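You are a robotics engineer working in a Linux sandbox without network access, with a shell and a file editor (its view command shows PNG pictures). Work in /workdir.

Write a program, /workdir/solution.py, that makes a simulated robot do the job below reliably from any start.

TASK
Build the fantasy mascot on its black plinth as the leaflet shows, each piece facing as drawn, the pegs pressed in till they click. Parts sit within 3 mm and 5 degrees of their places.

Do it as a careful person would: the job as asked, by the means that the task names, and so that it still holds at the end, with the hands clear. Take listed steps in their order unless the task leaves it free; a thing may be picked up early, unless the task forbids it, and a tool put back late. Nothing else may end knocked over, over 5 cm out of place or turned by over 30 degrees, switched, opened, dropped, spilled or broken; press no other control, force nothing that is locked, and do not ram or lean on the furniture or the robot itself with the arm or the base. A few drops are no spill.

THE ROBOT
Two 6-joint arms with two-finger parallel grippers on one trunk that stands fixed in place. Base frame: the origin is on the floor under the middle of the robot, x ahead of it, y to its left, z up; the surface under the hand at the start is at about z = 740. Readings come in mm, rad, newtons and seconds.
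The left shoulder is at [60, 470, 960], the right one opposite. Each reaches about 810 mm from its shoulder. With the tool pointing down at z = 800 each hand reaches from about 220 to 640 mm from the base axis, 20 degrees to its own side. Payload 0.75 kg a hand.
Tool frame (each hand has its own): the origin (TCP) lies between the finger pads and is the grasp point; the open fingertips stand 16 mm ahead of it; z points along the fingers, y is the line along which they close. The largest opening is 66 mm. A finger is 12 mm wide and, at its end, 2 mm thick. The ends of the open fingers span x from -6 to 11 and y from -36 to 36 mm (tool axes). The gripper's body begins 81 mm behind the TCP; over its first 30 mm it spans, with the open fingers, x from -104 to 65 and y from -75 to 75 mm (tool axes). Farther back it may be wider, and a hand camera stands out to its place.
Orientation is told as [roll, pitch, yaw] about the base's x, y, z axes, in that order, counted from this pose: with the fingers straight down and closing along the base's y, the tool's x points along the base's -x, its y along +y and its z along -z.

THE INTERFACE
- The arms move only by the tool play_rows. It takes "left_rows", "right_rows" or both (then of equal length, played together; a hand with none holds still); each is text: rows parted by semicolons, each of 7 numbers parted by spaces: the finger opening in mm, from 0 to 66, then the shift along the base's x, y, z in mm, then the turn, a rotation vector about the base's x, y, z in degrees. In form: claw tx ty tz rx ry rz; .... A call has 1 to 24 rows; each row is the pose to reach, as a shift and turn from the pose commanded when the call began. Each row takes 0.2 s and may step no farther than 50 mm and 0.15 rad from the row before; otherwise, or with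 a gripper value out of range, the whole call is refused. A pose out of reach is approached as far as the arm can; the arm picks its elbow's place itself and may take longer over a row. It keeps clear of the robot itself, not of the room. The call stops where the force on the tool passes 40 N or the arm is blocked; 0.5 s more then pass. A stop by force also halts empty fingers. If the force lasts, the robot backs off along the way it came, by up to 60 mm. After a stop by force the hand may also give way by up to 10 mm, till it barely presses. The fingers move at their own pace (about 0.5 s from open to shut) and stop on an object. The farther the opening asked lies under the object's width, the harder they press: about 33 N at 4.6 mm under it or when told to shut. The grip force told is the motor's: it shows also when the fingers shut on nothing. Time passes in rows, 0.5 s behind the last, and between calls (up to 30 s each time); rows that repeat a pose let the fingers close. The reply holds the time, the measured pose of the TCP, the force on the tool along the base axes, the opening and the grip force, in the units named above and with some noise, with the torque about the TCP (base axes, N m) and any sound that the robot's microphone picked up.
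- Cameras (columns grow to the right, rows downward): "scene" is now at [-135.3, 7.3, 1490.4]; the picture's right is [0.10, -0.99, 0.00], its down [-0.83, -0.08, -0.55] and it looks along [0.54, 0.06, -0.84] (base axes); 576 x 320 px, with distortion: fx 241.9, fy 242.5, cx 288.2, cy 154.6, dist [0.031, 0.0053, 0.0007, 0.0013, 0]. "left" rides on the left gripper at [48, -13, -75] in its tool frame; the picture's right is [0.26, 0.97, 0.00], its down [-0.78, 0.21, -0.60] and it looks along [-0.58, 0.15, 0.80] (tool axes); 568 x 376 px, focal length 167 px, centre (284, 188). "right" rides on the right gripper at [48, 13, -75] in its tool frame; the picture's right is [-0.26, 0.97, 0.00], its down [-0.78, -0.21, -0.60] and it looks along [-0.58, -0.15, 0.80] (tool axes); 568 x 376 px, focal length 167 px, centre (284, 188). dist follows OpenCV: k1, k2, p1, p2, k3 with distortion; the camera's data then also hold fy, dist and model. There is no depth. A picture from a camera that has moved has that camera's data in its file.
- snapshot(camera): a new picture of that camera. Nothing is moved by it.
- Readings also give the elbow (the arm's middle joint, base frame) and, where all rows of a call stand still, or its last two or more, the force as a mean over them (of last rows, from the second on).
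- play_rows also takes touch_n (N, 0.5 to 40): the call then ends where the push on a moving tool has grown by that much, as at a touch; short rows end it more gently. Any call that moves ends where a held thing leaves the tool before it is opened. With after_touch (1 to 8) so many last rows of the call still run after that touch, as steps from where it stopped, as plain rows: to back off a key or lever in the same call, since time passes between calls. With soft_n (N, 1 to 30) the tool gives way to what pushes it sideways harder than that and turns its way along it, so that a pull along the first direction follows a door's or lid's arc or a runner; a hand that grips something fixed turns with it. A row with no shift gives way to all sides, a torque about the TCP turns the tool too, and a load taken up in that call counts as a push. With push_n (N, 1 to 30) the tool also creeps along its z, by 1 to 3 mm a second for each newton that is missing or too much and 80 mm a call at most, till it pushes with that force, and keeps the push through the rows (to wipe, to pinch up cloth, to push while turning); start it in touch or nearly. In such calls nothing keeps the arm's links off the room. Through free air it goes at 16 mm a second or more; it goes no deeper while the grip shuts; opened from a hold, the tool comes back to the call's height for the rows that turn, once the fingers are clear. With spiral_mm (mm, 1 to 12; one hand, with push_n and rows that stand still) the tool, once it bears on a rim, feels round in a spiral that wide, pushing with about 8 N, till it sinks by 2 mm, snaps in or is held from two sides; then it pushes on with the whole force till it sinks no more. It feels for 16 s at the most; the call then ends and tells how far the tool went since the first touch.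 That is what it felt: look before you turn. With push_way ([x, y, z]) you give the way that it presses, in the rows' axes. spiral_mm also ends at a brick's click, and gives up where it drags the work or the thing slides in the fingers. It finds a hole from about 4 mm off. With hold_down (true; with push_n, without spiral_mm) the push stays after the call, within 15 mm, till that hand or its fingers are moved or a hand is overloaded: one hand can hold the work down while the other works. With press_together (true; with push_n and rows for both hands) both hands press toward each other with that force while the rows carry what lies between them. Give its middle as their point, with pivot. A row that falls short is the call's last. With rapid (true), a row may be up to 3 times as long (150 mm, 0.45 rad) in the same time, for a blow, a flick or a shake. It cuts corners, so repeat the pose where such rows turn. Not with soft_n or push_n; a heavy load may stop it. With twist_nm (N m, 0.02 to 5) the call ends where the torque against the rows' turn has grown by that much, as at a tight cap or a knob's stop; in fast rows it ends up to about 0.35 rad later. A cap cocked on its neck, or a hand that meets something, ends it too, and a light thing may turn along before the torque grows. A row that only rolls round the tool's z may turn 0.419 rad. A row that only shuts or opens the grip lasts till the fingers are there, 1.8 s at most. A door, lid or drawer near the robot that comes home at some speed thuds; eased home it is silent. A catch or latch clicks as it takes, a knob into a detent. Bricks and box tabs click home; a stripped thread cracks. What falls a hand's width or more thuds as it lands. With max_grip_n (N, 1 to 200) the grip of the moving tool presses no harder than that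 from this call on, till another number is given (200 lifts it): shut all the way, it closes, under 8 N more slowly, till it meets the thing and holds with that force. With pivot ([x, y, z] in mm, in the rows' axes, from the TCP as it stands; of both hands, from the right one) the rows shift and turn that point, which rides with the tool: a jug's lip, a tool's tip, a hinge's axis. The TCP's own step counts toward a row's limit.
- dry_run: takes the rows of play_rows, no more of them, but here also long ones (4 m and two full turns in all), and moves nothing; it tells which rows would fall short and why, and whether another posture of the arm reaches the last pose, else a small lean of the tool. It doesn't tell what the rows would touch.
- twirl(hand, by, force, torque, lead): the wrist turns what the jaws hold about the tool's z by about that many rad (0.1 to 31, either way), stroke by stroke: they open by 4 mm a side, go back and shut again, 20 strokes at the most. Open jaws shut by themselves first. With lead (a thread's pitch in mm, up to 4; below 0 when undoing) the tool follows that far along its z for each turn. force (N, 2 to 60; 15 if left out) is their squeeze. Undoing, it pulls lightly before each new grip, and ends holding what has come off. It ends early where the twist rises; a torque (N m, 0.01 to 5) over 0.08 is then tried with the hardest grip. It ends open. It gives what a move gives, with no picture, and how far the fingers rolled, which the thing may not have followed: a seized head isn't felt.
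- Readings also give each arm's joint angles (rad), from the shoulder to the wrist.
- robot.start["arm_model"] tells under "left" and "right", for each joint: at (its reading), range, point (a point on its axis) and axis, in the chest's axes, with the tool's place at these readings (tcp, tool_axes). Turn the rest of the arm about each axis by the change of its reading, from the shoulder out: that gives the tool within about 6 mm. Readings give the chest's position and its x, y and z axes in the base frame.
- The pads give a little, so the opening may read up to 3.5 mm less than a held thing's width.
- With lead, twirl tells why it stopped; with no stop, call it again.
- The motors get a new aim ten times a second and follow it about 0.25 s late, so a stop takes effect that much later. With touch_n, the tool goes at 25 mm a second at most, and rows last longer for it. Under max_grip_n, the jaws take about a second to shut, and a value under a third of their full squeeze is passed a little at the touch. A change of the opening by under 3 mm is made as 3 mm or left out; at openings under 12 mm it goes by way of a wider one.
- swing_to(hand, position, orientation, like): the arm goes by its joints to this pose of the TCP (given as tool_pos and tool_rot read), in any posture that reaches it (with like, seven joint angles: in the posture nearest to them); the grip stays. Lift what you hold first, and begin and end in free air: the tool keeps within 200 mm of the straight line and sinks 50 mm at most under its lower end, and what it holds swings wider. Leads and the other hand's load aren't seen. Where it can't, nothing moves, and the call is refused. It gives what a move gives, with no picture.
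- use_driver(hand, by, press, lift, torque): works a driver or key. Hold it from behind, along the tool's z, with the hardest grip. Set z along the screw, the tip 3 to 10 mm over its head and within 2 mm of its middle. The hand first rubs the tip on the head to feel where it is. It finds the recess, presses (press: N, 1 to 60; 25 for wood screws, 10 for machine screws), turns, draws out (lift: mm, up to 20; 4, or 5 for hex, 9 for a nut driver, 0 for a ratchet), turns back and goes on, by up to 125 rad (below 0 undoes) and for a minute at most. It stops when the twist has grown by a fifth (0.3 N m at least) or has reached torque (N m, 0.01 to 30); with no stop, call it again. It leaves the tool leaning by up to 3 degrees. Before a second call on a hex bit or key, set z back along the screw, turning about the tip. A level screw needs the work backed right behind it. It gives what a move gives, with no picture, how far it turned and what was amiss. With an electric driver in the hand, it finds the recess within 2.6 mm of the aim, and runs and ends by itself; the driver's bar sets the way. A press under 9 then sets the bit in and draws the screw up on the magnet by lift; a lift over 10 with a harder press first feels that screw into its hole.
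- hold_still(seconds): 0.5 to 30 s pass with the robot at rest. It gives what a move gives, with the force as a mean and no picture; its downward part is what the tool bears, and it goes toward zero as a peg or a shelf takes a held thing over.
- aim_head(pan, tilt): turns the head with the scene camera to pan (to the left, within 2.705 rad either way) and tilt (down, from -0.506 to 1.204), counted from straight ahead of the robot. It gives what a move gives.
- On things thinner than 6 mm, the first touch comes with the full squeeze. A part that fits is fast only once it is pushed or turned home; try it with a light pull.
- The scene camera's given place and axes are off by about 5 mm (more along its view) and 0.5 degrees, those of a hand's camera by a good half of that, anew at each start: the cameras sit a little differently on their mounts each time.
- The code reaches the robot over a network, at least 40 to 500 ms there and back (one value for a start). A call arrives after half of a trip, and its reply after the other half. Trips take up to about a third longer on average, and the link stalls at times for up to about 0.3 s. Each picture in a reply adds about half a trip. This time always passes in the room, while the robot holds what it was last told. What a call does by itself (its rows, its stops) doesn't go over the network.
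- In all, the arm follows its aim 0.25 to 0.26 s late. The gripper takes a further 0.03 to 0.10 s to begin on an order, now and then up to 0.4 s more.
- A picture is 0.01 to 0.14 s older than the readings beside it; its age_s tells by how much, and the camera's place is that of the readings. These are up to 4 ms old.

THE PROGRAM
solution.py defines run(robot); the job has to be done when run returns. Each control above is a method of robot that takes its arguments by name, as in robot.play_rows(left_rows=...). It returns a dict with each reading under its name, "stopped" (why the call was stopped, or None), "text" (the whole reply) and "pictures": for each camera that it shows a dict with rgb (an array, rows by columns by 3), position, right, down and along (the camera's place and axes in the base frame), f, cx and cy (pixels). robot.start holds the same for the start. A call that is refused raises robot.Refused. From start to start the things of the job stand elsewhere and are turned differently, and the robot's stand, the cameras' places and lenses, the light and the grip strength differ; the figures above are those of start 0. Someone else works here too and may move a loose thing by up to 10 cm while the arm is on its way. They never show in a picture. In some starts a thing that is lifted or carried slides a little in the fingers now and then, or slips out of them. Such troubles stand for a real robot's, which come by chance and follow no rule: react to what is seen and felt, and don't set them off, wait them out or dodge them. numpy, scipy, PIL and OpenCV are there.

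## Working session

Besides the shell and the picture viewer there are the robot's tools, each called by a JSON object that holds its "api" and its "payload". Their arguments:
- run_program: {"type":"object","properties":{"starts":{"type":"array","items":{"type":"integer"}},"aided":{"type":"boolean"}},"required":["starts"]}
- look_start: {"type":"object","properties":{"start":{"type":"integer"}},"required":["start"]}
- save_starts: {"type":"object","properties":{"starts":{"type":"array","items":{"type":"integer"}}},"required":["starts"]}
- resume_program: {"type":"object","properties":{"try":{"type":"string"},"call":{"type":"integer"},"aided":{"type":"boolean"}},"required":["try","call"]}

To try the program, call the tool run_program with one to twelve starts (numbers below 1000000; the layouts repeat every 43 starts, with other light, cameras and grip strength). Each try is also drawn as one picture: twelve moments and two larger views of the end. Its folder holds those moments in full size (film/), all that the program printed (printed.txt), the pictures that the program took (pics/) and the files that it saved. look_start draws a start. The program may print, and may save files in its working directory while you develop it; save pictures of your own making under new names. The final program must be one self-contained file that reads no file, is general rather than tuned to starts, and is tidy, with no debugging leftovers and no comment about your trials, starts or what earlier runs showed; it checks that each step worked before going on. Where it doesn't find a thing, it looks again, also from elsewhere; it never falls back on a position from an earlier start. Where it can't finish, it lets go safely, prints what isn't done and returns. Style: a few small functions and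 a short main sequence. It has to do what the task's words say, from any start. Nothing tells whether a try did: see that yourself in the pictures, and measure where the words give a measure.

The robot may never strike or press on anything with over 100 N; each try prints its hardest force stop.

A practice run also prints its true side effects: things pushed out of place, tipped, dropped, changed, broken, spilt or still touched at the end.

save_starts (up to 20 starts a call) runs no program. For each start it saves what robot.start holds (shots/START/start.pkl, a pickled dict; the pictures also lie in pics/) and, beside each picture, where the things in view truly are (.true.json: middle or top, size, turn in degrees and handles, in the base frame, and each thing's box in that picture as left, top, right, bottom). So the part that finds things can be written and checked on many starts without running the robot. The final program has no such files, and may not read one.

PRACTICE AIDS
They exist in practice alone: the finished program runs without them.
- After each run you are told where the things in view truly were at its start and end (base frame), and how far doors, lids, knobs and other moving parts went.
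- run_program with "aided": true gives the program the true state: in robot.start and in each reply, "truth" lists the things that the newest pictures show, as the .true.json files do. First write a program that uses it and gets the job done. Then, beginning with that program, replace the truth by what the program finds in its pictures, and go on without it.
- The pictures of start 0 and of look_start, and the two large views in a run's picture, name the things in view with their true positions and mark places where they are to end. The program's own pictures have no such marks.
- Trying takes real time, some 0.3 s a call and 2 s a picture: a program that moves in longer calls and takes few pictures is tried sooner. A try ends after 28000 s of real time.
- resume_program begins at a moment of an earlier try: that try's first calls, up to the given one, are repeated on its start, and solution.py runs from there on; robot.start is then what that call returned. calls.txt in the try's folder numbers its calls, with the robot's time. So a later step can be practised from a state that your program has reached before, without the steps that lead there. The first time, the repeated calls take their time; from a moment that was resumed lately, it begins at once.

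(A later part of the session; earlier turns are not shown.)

```bash
cd /workdir; cat src/q_seat.py src/s_main.py
```

```text
# ---------------------------------------------------------------- seating a piece


def depth_of(kind):
    """How deep a piece's joint goes."""
    pegs = part_of(kind).get('pegs')
    return -pegs[0][3] if pegs else 12


def joint_of(kind):
    return np.array(JOINTS.get(kind, (0, 0, 0)), float)


def assembly(world):
    return [world.plinth] + [thing for thing in world.things if thing.seated]


def hosts_of(world, seat):
    """The things to go by in seating a piece."""
    legs = [thing for thing in assembly(world) if seat.kind == 'body' and thing.kind.endswith('leg')]
    return [host_of(world, seat)] + legs


def showing(obstacles, cameras, things, joint, reach):
    """How large the things' surfaces within about a reach of a joint show in cameras."""
    points = np.vstack([thing.points(2.) for thing in things])
    normals = np.vstack([cloud(thing.kind, 2.)[1] @ thing.T[:3, :3].T for thing in things])
    worth = norm(normals) / (reach ** 2 + norm(points - joint) ** 2) ** 2
    chosen = RANDOM.choice(len(points), 24, p=worth / worth.sum())
    points, normals = points[chosen], unit(normals[chosen])
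    x, y, z = np.moveaxis(apply(inv(cameras), points), -1, 0)
    rays, steps = unit(cameras[:, None, :3, 3] - points), np.cumsum(np.linspace(4, 9, 16))
    sizes = np.maximum((rays * normals).sum(-1), 0) * (np.abs(y + .58 * z) < .5 * z) * (np.abs(x) < 1.6 * z) * (130 / z) ** 2
    i, j = np.nonzero(sizes)
    lines = (points + 3 * normals)[j, None] + rays[i, j, None] * steps[:, None]
    sizes[i, j] *= obstacles.gaps(np.dstack([lines, np.tile(1.5 + steps / 25, (len(i), 1))]), 1) > 0
    return sizes.mean(1)


def watch(world, arm, groups, joint, views):
    """A picture that shows groups of things round a joint well, from another side than the given views; None if there is no way."""
    obstacles = Obstacles(world, [], [arm.other])
    for distances, count in (((115, 190), 4000), ((130, 300), 15000)):
        q, sight = (found[:250] for found in viewpoints(obstacles, arm, joint + 5 * UP, distances, .1, count))
        if len(q) < 15 and count < 5000 or not len(q):
            continue
        cameras = chain(arm.side, q)[0] @ arm.lens
        costs = .02 * effort(q, arm.q) + sum(1.5 * (sight @ unit(joint - view.C[:3, 3])) ** 2 for view in views)
        for things, reach in product(groups, (15, 70)):
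            costs -= .5 * np.log(showing(obstacles, cameras, things, joint, reach) + .01)
        for i in np.argsort(costs)[:6]:
            way = route(obstacles, arm, q[i])
            if way is not None:
                say('  watch', len(q), costs[i].round(1), sight[i].round(2))  # DEV
                arm.trim = np.zeros(6)
                with suppress(Stopped):
                    follow({arm: way}, still=True)
                return snapshot(world, arm.name)


def is_level(thing):
    return thing.kind in ('plinth', 'body')


def spread_of(host):
    return 3, (.001, .001, .01) if is_level(host) else .015


def move_mascot(world, moved, before):
    """Lets the rest of the mascot follow parts that have moved; small ones tell nothing of its turn."""
    T = moved[0].T
    move = pose(spin(2, turn_of(T[:3, :3] @ before[:3, :3].T)[2] * is_level(moved[0])), T[:3, 3]) @ shift(*-before[:3, 3])
    for other in assembly(world):
        if other not in moved:
            other.T = move @ other.T


def match_host(world, host, views):
    before = host.T
    found = match(host, views, (1.5, .005), spread_of(host), shift(*host.middle), [12, 12, 1, 0, 0, .1])
    move_mascot(world, [host], before)
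    return found


def measure(world, thing, hosts, views):
    """Fits a piece and what it goes on to views. Tells whether both match; if not, their poses are kept."""
    holder, pair = holder_of(world), [thing] + hosts
    for again in (False, True):
        before = [each.T for each in pair]
        result = fit([[thing], hosts], views, [(2, .04), spread_of(hosts[0])], (2, 1.4, 1, 1, .7, .7, .7), sways(views, holder))
        say('  measure', result.misfit, result.pixels, 'piece', change(before[0], thing.T), 'host', change(before[1], hosts[0].T))  # DEV
        found = matched(result, .48 if again else .38)
        if found.all():
            move_mascot(world, hosts + [thing], before[1])
            break
        for each, T in zip(pair, before):
            each.T = T
        if again or result.pixels.min() < 60:
            break
        if not found[1]:
            match_host(world, hosts[0], views)
        if not found[0]:
            match(thing, views, sways(views, holder), (2.5, .1), *leeway(holder, thing))
    if holder:
        holder.grip = inv(holder.tool) @ thing.T
    return found.all()


def sight_joint(world, thing, seat, views, arms):
    """Measures a piece against its seat, with a new picture by each of the arms in turn till both match."""
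    hosts, joint = hosts_of(world, seat), apply(goal_of(world, seat), joint_of(seat.kind)) + 4 * UP
    for arm in arms:
        view = watch(world, arm, [[thing], hosts], joint, [view for view in views if view.arm is arm])
        views += [view] if view else []
        if len(views) > 2 and measure(world, thing, hosts, views):
            return True
    return False


def pushing(arm, point, force):
    """By how much the aims must lead the joints for the hand to push at a point with a force."""
    return jacobian(arm.side, arm.q, point)[:3].T @ force / 1000 / STIFFNESS


def offset_of(thing, goal):
    """Where the end of a piece's joint is, from where it belongs, and how the piece is turned."""
    T, tip = inv(goal) @ thing.T, joint_of(thing.kind) - depth_of(thing.kind) * UP
    return apply(T, tip) - tip, turn_of(T[:3, :3])


def line_up(arm, goal, height):
    """Steers the held piece to a height over a pose."""
    for count in range(7):
        off, turned = offset_of(arm.load, goal)
        say('    off', off.round(2), np.degrees(turned).round(1))  # DEV
        if norm(off[:2]) < .5 + .1 * count and abs(off[2] - height) < 2.2 and norm(turned) < .02:
            break
        steer(arm, goal @ shift(z=height) @ inv(arm.grip))


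def entered(thing, goal):
    off = offset_of(thing, goal)[0]
    return off[2] < depth_of(thing.kind) - 3 and norm(off[:2]) < 2.5


def lower_in(arm, goal):
    """Lowers the held piece toward a pose, and again if the arm strayed. Tells whether it went in."""
    depth = depth_of(arm.load.kind)
    for _ in range(2):
        line_up(arm, goal, depth + 4)
        glide(arm, goal @ shift(z=.45 * depth) @ inv(arm.grip), pace=.12)
        off = offset_of(arm.load, goal)[0]
        say('  in?', entered(arm.load, goal), off.round(1), arm.force)  # DEV
        if entered(arm.load, goal):
            return True
        glide(arm, shift(z=depth + 6 - off[2]) @ arm.tool, pace=.2, still=True)
        if norm(off[:2]) < .8:
            break
    return False


def insert(world, arm, seat):
    """Puts the held piece's joint into its seat."""
    thing, depth, goal, clicks = arm.load, depth_of(seat.kind), goal_of(world, seat), world.clicks
    q = joints_for(arm.side, goal @ pose(p=np.outer([depth + 12, 0], UP)) @ inv(arm.grip))
    make_room(world, arm, *q)
    travel(world, arm, q[0], still=True)
    for attempt in range(7):
        check_hold(arm)
        if not sight_joint(world, thing, seat, [snapshot(world, arm.name)], [arm.other] * 4):
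            raise Trouble('the %s or its seat is not to be seen' % seat.kind)
        goal = goal_of(world, seat)
        if lower_in(arm, goal @ pose(p=spin(2, 2.4 * attempt)[0] * .3 * attempt)):
            glide(arm, goal @ shift(z=1) @ inv(arm.grip), pace=.15, still=True)
            say('  down', *offset_of(thing, goal))  # DEV
            measure(world, thing, hosts_of(world, seat), both_views(world))
            say('  seen', *offset_of(thing, goal_of(world, seat)))  # DEV
            if world.clicks > clicks or entered(thing, goal_of(world, seat)):
                thing.seated = True
                return
            glide(arm, shift(z=depth + 8) @ arm.tool, pace=.2, still=True)
    raise Trouble('the %s did not find its hole' % seat.kind)


def push_way(world, seat, point):
    """The way to push from a point: toward the joint, but not so that the body rocks on its legs."""
    joint = apply(goal_of(world, seat), joint_of(seat.kind) - 7 * UP)
    point, joint = apply(inv(world.plinth.T), np.array([point, joint]))
    slopes = np.mgrid[-.4:.41:.02, -.4:.41:.02].reshape(2, -1).T
    at_joint, at_legs = (point[:2] + slopes * (point[2] - z) for z in (joint[2], 58))
    costs = (norm(slopes) / .25) ** 2 + (norm(at_joint - joint[:2]) / 6) ** 2 * (seat.kind != 'body')
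    costs += (norm(np.maximum(np.abs(at_legs) - [42, 17], 0)) / 12) ** 2 * (seat.host != 'plinth')
    return world.plinth.T[:3, :3] @ np.r_[slopes[costs.argmin()], -1]


def press(world, arm, seat, T, point, most):
    """Pushes from the tool's pose T, harder and harder, till it clicks or the fingers begin to slide."""
    rest, clicks, opening = resting_aim(arm, joints_for(arm.side, T)), world.clicks, arm.opening
    way, give = push_way(world, seat, point), 4.5 + .045 * max(point[2] - DECK - 58, 0)
    for force in np.r_[5, 9, 12:most + 1:2]:
        reply = play({arm: np.linspace(arm.aim, rest + pushing(arm, point, force * way), 3)[1:]}, rest=0)
        if force < 10:
            start = arm.tool
        moved = apply(arm.tool @ inv(start), point) - point
        say('    press', force, moved.round(1), np.degrees(turn_of(arm.tool[:3, :3] @ T[:3, :3].T)).round(1), arm.force, arm.opening)  # DEV
        if cut_short(reply) or world.clicks > clicks or norm(moved * [1, 1, 1.7]) > give or arm.opening < opening - .6:
            break
    say('  PRESSED', force, 'of', round(most), way.round(2), moved.round(1), arm.force, round(arm.opening - opening, 1), world.clicks - clicks)  # DEV
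    play({arm: np.linspace(arm.aim, resting_aim(arm, arm.q), 4)[1:]})


def release(world, arm):
    let_go(arm, crowding(Obstacles(world, [arm.load]), arm, held(arm), arm.load.T)[1][0])


def press_held(world, arm, seat):
    """Presses the held piece in, as hard as its grasp will bear."""
    goal = goal_of(world, seat)
    T = goal @ shift(z=offset_of(arm.load, goal)[0][2]) @ inv(arm.grip)
    press(world, arm, seat, T, apply(arm.tool, np.array([PAD_MIDDLE, 0, 8])), np.clip(20 + 45 * arm.grasp.wedge[0], 12, 34))


def best_of(options):
    """The arm with the best of its grasps, and that grasp."""
    arm = min(options, key=lambda arm: options[arm].cost.min(initial=np.inf))
    if not len(options[arm].cost):
        raise Trouble('no hand can get at the piece')
    return arm, options[arm].take([options[arm].cost.argmin()])


def sight_seated(world, arm, thing, seat):
    """Measures by one hand's camera where a seated piece and the rest of the mascot are."""
    group, view = [thing] + hosts_of(world, seat), snapshot(world, arm.name)
    before = [each.T for each in group]
    result = fit([group], [view], [(3, (.002, .002, .01))], (3, 2, 1.4, 1, 1, .7), (.3, .002))
    say('  seated', result.misfit, result.pixels, change(before[0], thing.T))  # DEV
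    if not matched(result, .5):
        for each, T in zip(group, before):
            each.T = T
        raise Trouble('the %s is not where it was' % thing.kind)
    move_mascot(world, group, before[0])


def press_anew(world, thing, seat, tried):
    """Takes a piece that stands loose in its seat where it widens under the fingers, and presses again."""
    grasps, obstacles = unlike(grasps_of(thing.kind), tried), Obstacles(world, [thing])
    grasps = grasps.plus((np.clip(.3 - grasps.wedge, 0, .6) / .15) ** 2)
    arm, grasp = best_of({arm: seatable(obstacles, arm, thing.kind, grasps, thing.T, 200) for arm in world.arms})
    say('  ANEW', arm.name, tell(grasp))  # DEV
    tried.append(grasp.G[0])
    come_to(world, arm, thing, grasp)
    sight_seated(world, arm, thing, seat)
    take_hold(arm, thing, grasp)
    fit_load(arm, [snapshot(world, arm.name)])
    press_held(world, arm, seat)
    release(world, arm)


def poke(world, thing, seat, spot):
    """Presses on top of a piece with the shut fingertips."""
    points, obstacles = cloud(thing.kind, 1.)[0], Obstacles(world, [thing])
    pokes = fingertips(np.tile([*spot, points[norm(points[:, :2] - spot) < 6, 2].max()], (800, 1)))
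    options = {arm: pokes.plus(strain(arm, pokes, thing.T)).varied(60) for arm in world.arms}
    arm, way = best_of({arm: found.plus(crowding(obstacles, arm, found, thing.T)[0]) for arm, found in options.items()})
    say('  POKE', arm.name, spot, tell(way))  # DEV
    come_to(world, arm, thing, way)
    sight_seated(world, arm, thing, seat)
    T = thing.T @ way.G[0]
    for _ in range(2):
        steer(arm, T @ shift(z=-8))
    glide(arm, T, pace=.1)
    press(world, arm, seat, T, apply(T, np.array([PAD_MIDDLE, 0, 16])), 30)
    glide(arm, T @ shift(z=-BACK))
# ---------------------------------------------------------------- the job


class Job:
    """A seat that is being filled: the piece for it, the grasps tried so far and the clicks heard before."""

    def __init__(self, world, seat):
        self.seat, self.thing, self.tried, self.clicks = seat, None, [], world.clicks
        self.picks = self.presses = self.mishaps = 0


def survey(world):
    overview(world)
    sightings = calibrate_arms(world)
    views = sweep(world)
    world.leaflet, world.racks = find_leaflet(views, world.leaflet)[0], find_racks(views)
    world.widen(np.vstack(world.decks()))
    take_stock(world, views + [sighting.view for sighting in sightings])


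def hardest(world, seats):
    """The seat that suffers most if the others are filled before it."""
    def drawback(seat, others):
        obstacles = Obstacles(world, coming=[Thing(other.kind, goal_of(world, other)) for other in others if other is not seat])
        return min(seatable(obstacles, arm, seat.kind, grasps_of(seat.kind), goal_of(world, seat), 100).cost.min(initial=50)
                   for arm in world.arms)
    return seats[0] if len(seats) == 1 else max(seats, key=lambda seat: drawback(seat, seats) - drawback(seat, []))


def fetch(world, job):
    """Picks up a piece for a seat, after making it easier to get at if need be. Returns the arm that holds it."""
    kind, goal = job.seat.kind, goal_of(world, job.seat)
    for count in range(5):
        job.thing, loose = None, [thing for thing in world.things if thing.kind == kind and not thing.seated]
        if not loose:
            raise Trouble('no %s is to be found' % kind)
        plans = [(*plan, thing) for thing in loose for plan in plan_picks(world, thing, goal, job.tried)]
        _, arm, grasp, hand_overs, thing = min(plans, key=lambda plan: plan[0], default=(0, None, None, 0, loose[0]))
        burden = np.inf if not plans else 2 * job.picks + liftable(
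            Obstacles(world, [thing]), arm, thing, grasp._replace(cost=np.zeros(1)), 1).cost.sum()
        cost, job.thing, deed = best_move(world, thing) if burden > 6 and count < 4 else (np.inf, thing, None)
        say('BURDEN', burden, cost, describe(thing), deed and (deed.func.__name__, deed.args[1].name, job.thing.kind)) if burden > 6 else 0  # DEV
        if cost + 2 >= burden:
            break
        deed()
        job.picks = 0
    if not plans:
        raise Trouble('no hand can get at the %s' % kind)
    say('PLAN', kind, job.seat.place, arm.name, hand_overs, 'burden %.1f' % burden, tell(grasp), describe(thing))  # DEV
    job.thing, job.picks, job.mishaps = thing, job.picks + 1, 0
    job.tried.append(grasp.G[0])
    pick(world, thing, arm, grasp)
    return arm


def place(world, job):
    """Brings a piece to its seat, puts it in and presses."""
    arm = bring(world, holder_of(world) or fetch(world, job), goal_of(world, job.seat), job.tried)
    insert(world, arm, job.seat)
    if world.clicks == job.clicks:
        job.tried.append(inv(arm.grip))
        press_held(world, arm, job.seat)
    release(world, arm)


def press_again(world, job):
    spots, job.presses = SPOTS.get(job.seat.kind), job.presses + 1
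    if spots:
        poke(world, job.thing, job.seat, spots[(job.presses - 1) % len(spots)])
    else:
        press_anew(world, job.thing, job.seat, job.tried)


def stands_in_seat(world, job):
    """Whether pictures show the piece in its seat."""
    thing, seat, last, views = job.thing, job.seat, job.thing.T, both_views(world)
    thing.T = goal_of(world, seat)
    seen = measure(world, thing, hosts_of(world, seat), views) or sight_joint(world, thing, seat, views, world.arms)
    say('SEAT', seat.kind, 'clicks', world.clicks - job.clicks, seen, change(goal_of(world, seat), thing.T), (inv(host_of(world, seat).T) @ thing.T)[:3, 3].round(1), 'to plinth', change(world.plinth.T, thing.T))  # DEV
    thing.seated = seen and entered(thing, goal_of(world, seat))
    if not seen:
        thing.T = last
    return thing.seated


def find_mascot(world):
    """Measures anew where the mascot stands."""
    anchor = [thing for thing in assembly(world) if is_level(thing)][-1]
    views = views_of(world, anchor.middle, (190, 260))
    if not match_host(world, anchor, views):
        before, world.plinth.T = world.plinth.T, find_plinth(views, world.plinth.T)[0]
        move_mascot(world, [world.plinth], before)
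        if not match_host(world, anchor, views):
            moved, world.plinth.T = world.plinth.T, before
            move_mascot(world, [world.plinth], moved)


def recover(world, job):
    """Takes the hands out of the way and finds out how things stand."""
    thing, job.mishaps = job.thing, job.mishaps + 1
    near = thing and norm(thing.middle - apply(goal_of(world, job.seat), middle_of(thing.kind))) < 60
    clear_hands(world, job.mishaps < 2 and thing and thing.kind == job.seat.kind)
    if near:
        thing.seated = False
        find_mascot(world)
    if thing in world.things and not holder_of(world) and not (near and stands_in_seat(world, job)):
        job.thing = None
        find_again(world, thing)
    if lacking(world, job.seat.kind):
        take_stock(world, sweep(world))


def pressed_home(world, job):
    """Whether a piece that stands in its seat needs no more pressing."""
    return world.clicks > job.clicks or job.seat.kind == 'body'


def fill(world, seat):
    """Fills a seat; after a mishap it goes on from how things stand. Tells whether the piece is pressed home."""
    job = Job(world, seat)
    for _ in range(12):
        try:
            if not (job.thing and job.thing.seated):
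                place(world, job)
            elif pressed_home(world, job) or job.presses > 3:
                return pressed_home(world, job)
            else:
                press_again(world, job)
            if not stands_in_seat(world, job):
                raise Trouble('the %s is not in its seat' % seat.kind)
        except Trouble as trouble:
            trouble_dump(world, trouble)  # DEV
            with suppress(Trouble):
                recover(world, job)
            if 'can get at the' in str(trouble) and _ > 1: break  # DEV
    clear_hands(world)  # DEV
    raise Trouble('the %s could not be fitted' % seat.kind)


def run(robot):
    robot = Spy(robot)  # DEV
    world = World(robot)
    survey(world)
    dump((world,), 'ck_survey_%d.pkl' % CLOCK[1])  # DEV
    say('FOUND', len(world.things) - 1, world.extent.ravel())  # DEV
    clear_site(world)
    for _, step in groupby(SEATS, lambda seat: seat.kind.split()[-1]):
        seats = list(step)
        while seats:
            seat = hardest(world, seats)
            seats.remove(seat)
            if seat.host == 'plinth' or host_of(world, seat).seated:  # DEV
                with suppress(Trouble): fill(world, seat)  # DEV
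            dump((world,), 'ck%d_%d.pkl' % (len(assembly(world)) - 1, CLOCK[1]))  # DEV
    clear_hands(world)
```

```bash
cd /workdir; cat src/h_view.py src/i_find.py src/l_survey.py
```

```text
# ---------------------------------------------------------------- pictures

Fit = namedtuple('Fit', 'misfit pixels covariance frames')


class View:
    """A picture with the table's colour made grey, and the camera's pose."""

    def __init__(self, world, name, picture):
        self.world, self.f = world, picture['f']
        self.centre = np.array([picture['cx'], picture['cy']])
        self.image = picture['rgb']
        axes = Rotation.from_matrix(np.array([picture[k] for k in ('right', 'down', 'along')]).T).as_matrix()
        self.C = pose(axes, picture['position'])
        self.arm = next((arm for arm in world.arms if arm.name == name), None)
        if self.arm:
            self.arm.note_pose(self.C @ inv(lens(self.arm.side)))
            self.reading = self.arm.reading
            self.hands = [(arm, arm.reading, arm.opening) for arm in world.arms]
            self.recalibrate()
        else:
            K = np.array([[self.f, 0, self.centre[0]], [0, picture.get('fy', self.f), self.centre[1]], [0, 0, 1]])
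            self.image = cv2.undistort(self.image, K, np.array(picture.get('dist', np.zeros(5))))
        pixels = self.image[:150:3, ::3].reshape(-1, 3).astype(float)
        top = pixels.max(1)
        dull = (top - pixels.min(1) < .3 * top) & (top > 70) & (top < 245)
        greys = world.greys[name]
        if len(greys) < 15 and (dull.mean() > .3 or not greys):
            greys.append(np.median(pixels[dull], 0))
        self.gain = (150 / np.median(greys, 0)).astype(np.float32)

    def recalibrate(self):
        self.tool = chain(self.arm.side, self.reading + self.arm.offset)[0]
        self.C = self.tool @ self.arm.lens

    @lru_cache(maxsize=16)
    def level(self, scale):
        image = self.image if scale == 1 else cv2.resize(self.image, None, fx=1 / scale, fy=1 / scale,
                                                         interpolation=cv2.INTER_AREA)
        return image * self.gain

    def project(self, points):
        """Pixel places and depths of points in the base frame."""
        X = apply(inv(self.C), points)
        return X[..., :2] / np.maximum(X[..., 2:], 3) * self.f + self.centre - .5, X[..., 2]

    def sample(self, image, points, outside=0):
        """An image's values where a 2D array of points shows."""
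        uv = self.project(points)[0].astype(np.float32)
        return cv2.remap(image, uv, None, cv2.INTER_LINEAR, borderValue=[outside] * 4)

    def fill(self, image, corners, value):
        """Paints where the convex solid with these corners shows."""
        uv, depth = self.project(corners)
        if depth.max() > 5:
            cv2.fillConvexPoly(image, cv2.convexHull(np.clip(uv, -9000, 9000).round().astype(np.int32)), float(value))

    def front(self, without=()):
        """For each pixel, the depth of the nearest thing that is known to be there."""
        front = np.full(self.image.shape[:2], 1e4, np.float32)
        solids = []
        for arm, reading, opening in self.hands if self.arm else ():
            tool = chain(arm.side, reading + arm.offset)[0]
            solids += [apply(tool, solid) for solid in hand_solids(opening)[:-3 if arm is self.arm else None]]
        for depth, solid in sorted(((self.project(s)[1].mean(), s) for s in solids), key=lambda pair: -pair[0]):
            if depth > 0:
                self.fill(front, solid, depth - 4)
        rows, columns = np.ogrid[:front.shape[0], :front.shape[1]]
        a, b, c = self.C[2, :3]
        fall = -(a * (columns + .5 - self.centre[0]) + b * (rows + .5 - self.centre[1])) / self.f - c
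        decks = np.zeros(front.shape, np.uint8)
        for corners in self.world.decks():
            self.fill(decks, corners, 1)
        depth = (self.C[2, 3] - DECK + 2) / np.maximum(fall, 1e-3)
        front = np.where(decks > 0, np.minimum(front, depth), front).astype(np.float32)
        if self.arm:
            front[self.blacks() > 0] = 0
        for thing in self.world.things[1:]:
            if thing not in without:
                self.cover(front, thing)
        return front

    def blacks(self):
        """Where large black things other than the plinth show: parts of the robot."""
        red, green, blue = cv2.split(blur(self.level(1), 1))
        top = cv2.max(cv2.max(red, green), blue)
        black = ((top < 62) & (top - cv2.min(cv2.min(red, green), blue) < 14)).astype(np.uint8)
        self.fill(black, apply(self.world.plinth.T, box((-150, 150), (-100, 100), (0, -22))), 0)
        return grow(shrink(black, 13), 9)

    def step(self, thing, pixels):
        """The spacing of a model's points at which they lie about so many pixels apart."""
        depth = np.sort(self.project(apply(thing.T, cloud(thing.kind, 4.)[0][::9]))[1])
        depth = max(depth[len(depth) // 5], 45)
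        return float(2 ** (np.round(2 * np.log2(depth / self.f * pixels)) / 2))

    def cover(self, front, thing):
        h, w = front.shape
        uv, depth = self.project(thing.points(4.))
        if not ((depth > 10) & (np.abs(uv - [w / 2, h / 2]) < [w / 2, h / 2]).all(1)).any():
            return
        uv, depth = self.project(thing.points(min(self.step(thing, 2), 4.)))
        u, v = uv.round().astype(int).T
        i = (depth > 10) & (u >= 0) & (u < w) & (v >= 0) & (v < h)
        nearest = np.full(h * w, 1e4, np.float32)
        np.minimum.at(nearest, v[i] * w + u[i], depth[i])
        np.minimum(front, shrink(nearest.reshape(h, w), 4), out=front)


def snapshot(world, name):
    return View(world, name, world.robot.snapshot(camera=name)['pictures'][name])


def doubt_depth(kind, T, H, g):
    """Normal equations for the pose T that allow for an error of the distance, as one picture tells it poorly."""
    ray = np.r_[apply(T, middle_of(kind)) @ T[:3, :3], 0, 0, 0] * .6 / length_of(kind)
    along = H @ ray / (1 + ray @ H @ ray)
    return H - np.outer(along, H @ ray), g - along * (ray @ g)


def fit(groups, views, spread, grains=(2, 2, 1, 1, 1), sway=(1., .005), hidden=None):
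    """Moves groups of things, each as one, till they match the views.

    spread (mm, rad) tells for each group how far off it may be, sway the same for the cameras;
    grains are the sizes of a pixel, round by round.
    Returns for each group its misfit and the information on its pose, taken at its first thing.
    """
    n = len(groups)
    frames = [group[0].T @ shift(*middle_of(group[0].kind)) for group in groups]
    priors = block_diag(*[weight(*s) for s in spread], *[weight(*s) for s in np.broadcast_to(sway, (len(views), 2))])
    fronts = {(view, thing): hidden[v] if hidden else view.front([thing])
              for v, view in enumerate(views) for group in groups for thing in group}
    total, cameras = np.zeros(len(priors)), [view.C for view in views]
    for grain in grains:
        H, g, sums = priors.copy(), -priors @ total, np.zeros((3, n))
        for (k, group), (v, view) in product(enumerate(groups), enumerate(views)):
            for thing in group:
                T = inv(cameras[v]) @ thing.T
                level = int(np.clip(grain * view.f / max(apply(T, middle_of(thing.kind))[2], 40) + .3, 1, 4))
                model = cloud(thing.kind, view.step(thing, .65 * level))
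                found = compare(view, fronts[view, thing], model, T, level, thing.kind != 'plinth')
                if found:
                    J = np.zeros((6, len(priors)))
                    J[:, 6 * k:6 * k + 6] = adjoint(inv(thing.T) @ frames[k])
                    J[:, 6 * (n + v):6 * (n + v) + 6] = -adjoint(inv(T))
                    normal, pull = doubt_depth(thing.kind, T, *found[:2])
                    H, g = H + J.T @ normal @ J, g + J.T @ pull
                    sums[:, k] += found[2] * found[3] ** .5, found[3] ** .5, found[3]
        step = 1.3 * np.linalg.solve(H, g)
        total += step
        moves = step_pose(step.reshape(-1, 6))
        for k, group in enumerate(groups):
            for thing in group:
                thing.T = frames[k] @ moves[k] @ inv(frames[k]) @ thing.T
            frames[k] = frames[k] @ moves[k]
        cameras = [C @ move for C, move in zip(cameras, moves[n:])]
    return Fit(np.where(sums[2] > 0, sums[0] / np.maximum(sums[1], 1), 1), sums[2], inv(H), frames)
# ---------------------------------------------------------------- finding the plinth, the leaflet and the racks

RANDOM = np.random.default_rng(0)
REACH = np.array([[140., -635.], [800., 635.]])
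LEAN = .513
RACKS = np.array([[140, 211], [211, 140], [221, 221]])
# The leaflet's brightness in squares of 20 mm.
LEAFLET = ('765655655556699999999', '788768787887799879989', '888888888866899989989', '864376668646885799789',
           '845674447645876788579', '788877887678765687788', '788778877897788878888', '887888778846897989799',
           '786887478647886988699', '786885468877785786588', '676678877888766567778', '875888833698850122008',
           '864888852598822222218', '874788831288850121008', '766677767777765556657')


def upright(places, z):
    """Poses for rows of x, y and yaw."""
    places = np.asarray(places, float)
    return pose(spin(2, places[..., 2]), np.concatenate([places[..., :2], np.full_like(places[..., :1], z)], -1))


def likeness(view, image, points, values, poses):
    """Correlation of a flat pattern with the picture; the image's last channel tells where it may be used."""
    scores = []
    for i in range(0, len(poses), 2000):
        seen = view.sample(image, apply(poses[i:i + 2000], points))
        seen, used = seen[..., :-1], seen[..., -1:]
        a, b = ((c - (c * used).sum(1, keepdims=True) / (used.sum(1, keepdims=True) + 1)) * used for c in (seen, values))
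        total = (a * b).sum((1, 2)) / np.sqrt((a * a).sum((1, 2)) * (b * b).sum((1, 2)) + 1)
        scores.append(total * np.sqrt(used.mean((1, 2))))
    return np.concatenate(scores)


def find_flat(views, points, values, z, low, high, count):
    """The best pose of a pattern that stands at height z, within bounds on x, y and yaw, and its score."""
    images, middle = [], apply(upright(np.add(low, high) / 2, z), points.mean(0))
    for view in views:
        image = view.level(1) if values.shape[1] == 3 else view.level(1).mean(2)
        sigma = 6 * view.f / max(view.project(middle)[1], 100)
        images.append(np.dstack([blur(image, max(sigma - .7, .5)), view.front(view.world.things) > 100]).astype(np.float32))
    places = RANDOM.uniform(low, high, (count, 3))
    for spread in (1, .6, .3, .15, 0):
        scores = np.mean([likeness(view, image, points, values.astype(np.float32), upright(places, z))
                          for view, image in zip(views, images)], 0)
        best = places[np.argsort(-scores)[:40]]
        places = np.r_[best, np.repeat(best, 12, 0) + RANDOM.normal(size=(480, 3)) * spread * np.array([8, 8, .08])]
    return upright(best[0], z), scores.max()


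def bounds(near, mm, rad):
    """Bounds on x, y and yaw round a pose, and how many places to try within them."""
    place = np.r_[near[:2, 3], np.arctan2(near[1, 0], near[0, 0])]
    return place - [mm, mm, rad], place + [mm, mm, rad], 800


def find_plinth(views, near=None):
    points, _, colours = cloud('plinth', 9.)
    within = ([*REACH[0], -np.pi], [*REACH[1], np.pi], 40000) if near is None else bounds(near, 60, .2)
    return find_flat(views, points, colours, DECK, *within)


def find_leaflet(views, near=None):
    """The pose of the leaflet's lower edge, with x leading away from its face."""
    up, left = np.mgrid[290:0:-20, 200:-201:-20].reshape(2, -1)
    points = np.c_[up * np.sin(LEAN), left, up * np.cos(LEAN)]
    values = 25. * np.array([list(row) for row in LEAFLET], int).reshape(-1, 1)
    within = ([400, -500, -.5], [1000, 500, .5], 20000) if near is None else bounds(near, 30, .06)
    return find_flat(views, points, values, TABLE + 2, *within)


def leaflet_corners(T):
    profile = np.array([[-6, 0, -5], [200, 0, -5], [305 * np.sin(LEAN) - 6, 0, 272], [200, 0, 272]])
    return apply(T, np.r_[profile + [0, 218, 0], profile - [0, 218, 0]])


def table_grid(step, z):
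    x, y = np.mgrid[REACH[0, 0]:REACH[1, 0]:step, REACH[0, 1]:REACH[1, 1]:step]
    return np.dstack([x, y, np.full_like(x, z)])


def vivid(image):
    hue, saturation, value = cv2.split(cv2.cvtColor(image, cv2.COLOR_RGB2HSV))
    least = np.where((hue > 20) & (hue < 55), .6, .3)
    return ((saturation > least) & (saturation * value > 20)).astype(np.uint8)


def wooden(image):
    hue, saturation, value = cv2.split(cv2.cvtColor(image, cv2.COLOR_RGB2HSV))
    return (hue > 18) & (hue < 46) & (saturation > .17) & (saturation < .58) & (value > 60)


def settle_rack(views, images, middle, sides, yaw):
    """The corners of a rack, moved to where its wood ends in the pictures."""
    halves = np.tile(RACKS[norm(RACKS - sides).argmin()] / 2, 2)
    R = spin(2, yaw + np.linspace(-.05, .05, 21)[:, None] + np.arange(4) * np.pi / 2)
    outward, along = np.add.outer(halves, np.arange(-13, 14)), np.outer(np.roll(halves, 1), np.linspace(-.85, .85, 16))
    edges = middle + np.einsum('tsij,soaj->tsoai', R, np.stack(np.broadcast_arrays(outward[..., None], along[:, None], 0), -1))
    votes = 0
    for view, image in zip(views, images):
        facing = R[10, :, :, 0] @ (view.C[:3, 3] - middle) > halves
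        points = edges - np.outer(facing, (DECK - TABLE) * UP)[:, None, None]
        warmth, free = view.sample(image, points.reshape(-1, 16, 3)).T.swapaxes(1, 2).reshape(2, *points.shape[:-1])
        free = (free[:, :, 2:] * free[:, :, :-2] > .9) & (view.project(points[:, :, :1])[1] > 50)
        votes += ((warmth[:, :, :-2] - warmth[:, :, 2:]) * free).sum(-1)
    votes = votes[:, :2] + votes[:, 2:, ::-1]
    best = votes.max(2).sum(1).argmax()
    corners = np.array([[1, 1], [-1, 1], [-1, -1], [1, -1]]) * halves[:2] + votes[best].argmax(1) - 12
    return middle + corners @ R[best, 0, :, :2].T


def find_racks(views):
    """Outlines of the areas at the racks' height that are wood in the pictures."""
    grid, images = table_grid(2., DECK), []
    wood, other = np.zeros((2,) + grid.shape[:2], np.float32)
    for view in views:
        image = blur(view.level(1), 1)
        free = (view.front(view.world.things) > 100) & (grow(vivid(image), 3) == 0)
        images.append(np.dstack([(image[..., 0] - image[..., 2]) / (image.sum(2) + 20), free]).astype(np.float32))
        shares = view.sample(np.dstack([wooden(image) & free, free]).astype(np.float32), grid)
        shares *= (view.project(grid)[1] > 50)[..., None]
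        wood, other = wood + shares[..., 0], other + shares[..., 1] - shares[..., 0]
    mask = ((wood > 1.5) & (other < .25 * wood)).astype(np.uint8)
    mask = grow(shrink(shrink(grow(mask, 5), 5), 9), 9)
    racks = []
    for contour in cv2.findContours(mask.T.copy(), cv2.RETR_EXTERNAL, cv2.CHAIN_APPROX_NONE)[0]:
        if cv2.contourArea(contour) > 2500:
            middle, sides, degrees = cv2.minAreaRect(2 * contour)
            racks.append(settle_rack(views, images, np.r_[middle + REACH[0], DECK], sides, np.radians(degrees)))
    return racks


# ---------------------------------------------------------------- calibration

Sighting = namedtuple('Sighting', 'view thing seen whiten')


def sighting(view, thing, grains=(3, 3, 1, 1)):
    """A thing's pose in one camera's frame, with the matrix that scales its errors; None if it doesn't match."""
    before = thing.T
    result = fit([[thing]], [view], [(20, .2)], grains, sway=(.35, .002))
    seen, thing.T = inv(view.C) @ thing.T, before
    if result.misfit[0] < .35 and result.pixels[0] > 300:
        to_middle = adjoint(inv(result.frames[0]) @ view.C @ seen)
        return Sighting(view, thing, seen, np.linalg.inv(np.linalg.cholesky(result.covariance[:6, :6])) @ to_middle)


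def calibrate(world, sightings):
    """Finds the joint offsets, camera mounts and poses of things that agree best with the sightings."""
    things = list(dict.fromkeys(s.thing for s in sightings))
    starts = [thing.T for thing in things]
    expected = np.tile([.015] * 3 + [.035] * 3 + [1.8] * 3 + [.004] * 3, 2)

    def errors(x):
        for arm, values in zip(world.arms, (x[:24] * expected).reshape(2, 2, 6)):
            arm.offset, arm.mount = values
        for thing, T, step in zip(things, starts, x[24:].reshape(-1, 6) * [1, 1, 1, .01, .01, .01]):
            thing.T = T @ step_pose(step)
        out = [x[:24], (world.plinth.T[2] - [0, 0, 1, DECK])[[0, 1, 3]] / [.005, .005, 2]]
        for s in sightings:
            s.view.recalibrate()
            error = s.whiten @ step_of(inv(s.view.C @ s.seen) @ s.thing.T)
            out.append(error / (1 + error @ error / 40) ** .25)
        return np.concatenate(out)

    known = np.concatenate([np.r_[arm.offset, arm.mount] for arm in world.arms]) / expected
    result = least_squares(errors, np.r_[known, np.zeros(6 * len(things))], method='lm', ftol=1e-4)
    return norm(errors(result.x)[27:].reshape(-1, 6))
# ---------------------------------------------------------------- getting to know the room


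def overview(world):
    """Finds the plinth and the leaflet with the head's camera."""
    for arm in world.arms:
        arm.resync()
    follow({arm: np.array([arm.q, home(arm)]) for arm in world.arms})
    for pan, tilt in ((0, .75), (.15, .85), (-.15, .65)):
        world.call('aim_head', pan=pan, tilt=tilt)
        view = snapshot(world, 'scene')
        (plinth, plinth_score), (leaflet, leaflet_score) = find_plinth([view]), find_leaflet([view])
        if min(plinth_score, leaflet_score) > .7:
            world.things, world.leaflet = [Thing('plinth', plinth)], leaflet
            return
    raise Trouble('the plinth or the leaflet is not to be seen')


def calibrate_arms(world):
    """Each hand looks at the plinth from postures that differ as much as they can."""
    sightings = []
    for arm in world.arms:
        visited = [arm.q]
        for _ in range(12):
            count = sum(s.view.arm is arm for s in sightings)
            if count == 7:
                break
            q, _ = viewpoints(Obstacles(world), arm, world.plinth.T[:3, 3], (230, 330) if count < 2 else (200, 300), .8)
            T = chain(arm.side, q)[0]
            q = q[(placed(T, hand_balls(66.))[..., 2].min(1) > 885) & (np.abs(q[:, [3, 5]]).max(1) < 2.2)]
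            news = np.min([norm((q - old) * [3, 3, 3, 1, 1.5, .6]) for old in visited], 0)
            visited.append(q[np.argmax(news - .08 * effort(q, arm.q))])
            travel(world, arm, visited[-1])
            view = snapshot(world, arm.name)
            known = world.plinth.T
            world.plinth.T = find_plinth([view], known)[0]
            found = sighting(view, world.plinth, (7, 7, 7, 7, 3.5, 3.5, 1, 1))
            world.plinth.T = known
            if found:
                sightings.append(found)
                errors = calibrate(world, sightings)
        else:
            raise Trouble('the %s hand could not be calibrated' % arm.name)
        travel(world, arm, home(arm))
    say('calibration', errors.round(1), [(arm.offset, arm.mount) for arm in world.arms], world.plinth.T)  # DEV
    return sightings


def sweep(world):
    """Pictures of the whole table: each hand scans its half, first across and then outward."""
    stations = [(430, y, .25, -np.pi / 2) for y in (560, 465, 380, 300, 220, 130)]
    stations += [(x, y, (x - 220) / 520, 0) for x, y in ((500, 170), (430, 150), (360, 150), (290, 150),
                                                        (290, 420), (370, 420), (450, 420), (520, 420))]
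    views = []
    for x, y, tilt, roll in stations:
        ways = {}
        for arm in world.arms:
            obstacles = Obstacles(world, [arm.load])
            R = spin(1, -tilt) @ DOWN @ spin(2, roll * arm.side)
            q = joints_for(arm.side, pose(R, [[x - .3 * up, y * arm.side, 910 + up] for up in (0, 40, 80, 130)]))
            q = q[slack(q) > 0]
            q = q[obstacles.room(arm, q) > 20]
            way = route(obstacles, arm, q[0]) if len(q) else None
            if way is not None:
                ways[arm] = way
        if ways:
            with suppress(Stopped):
                follow(ways)
            views += [snapshot(world, arm.name) for arm in ways]
    return views
```

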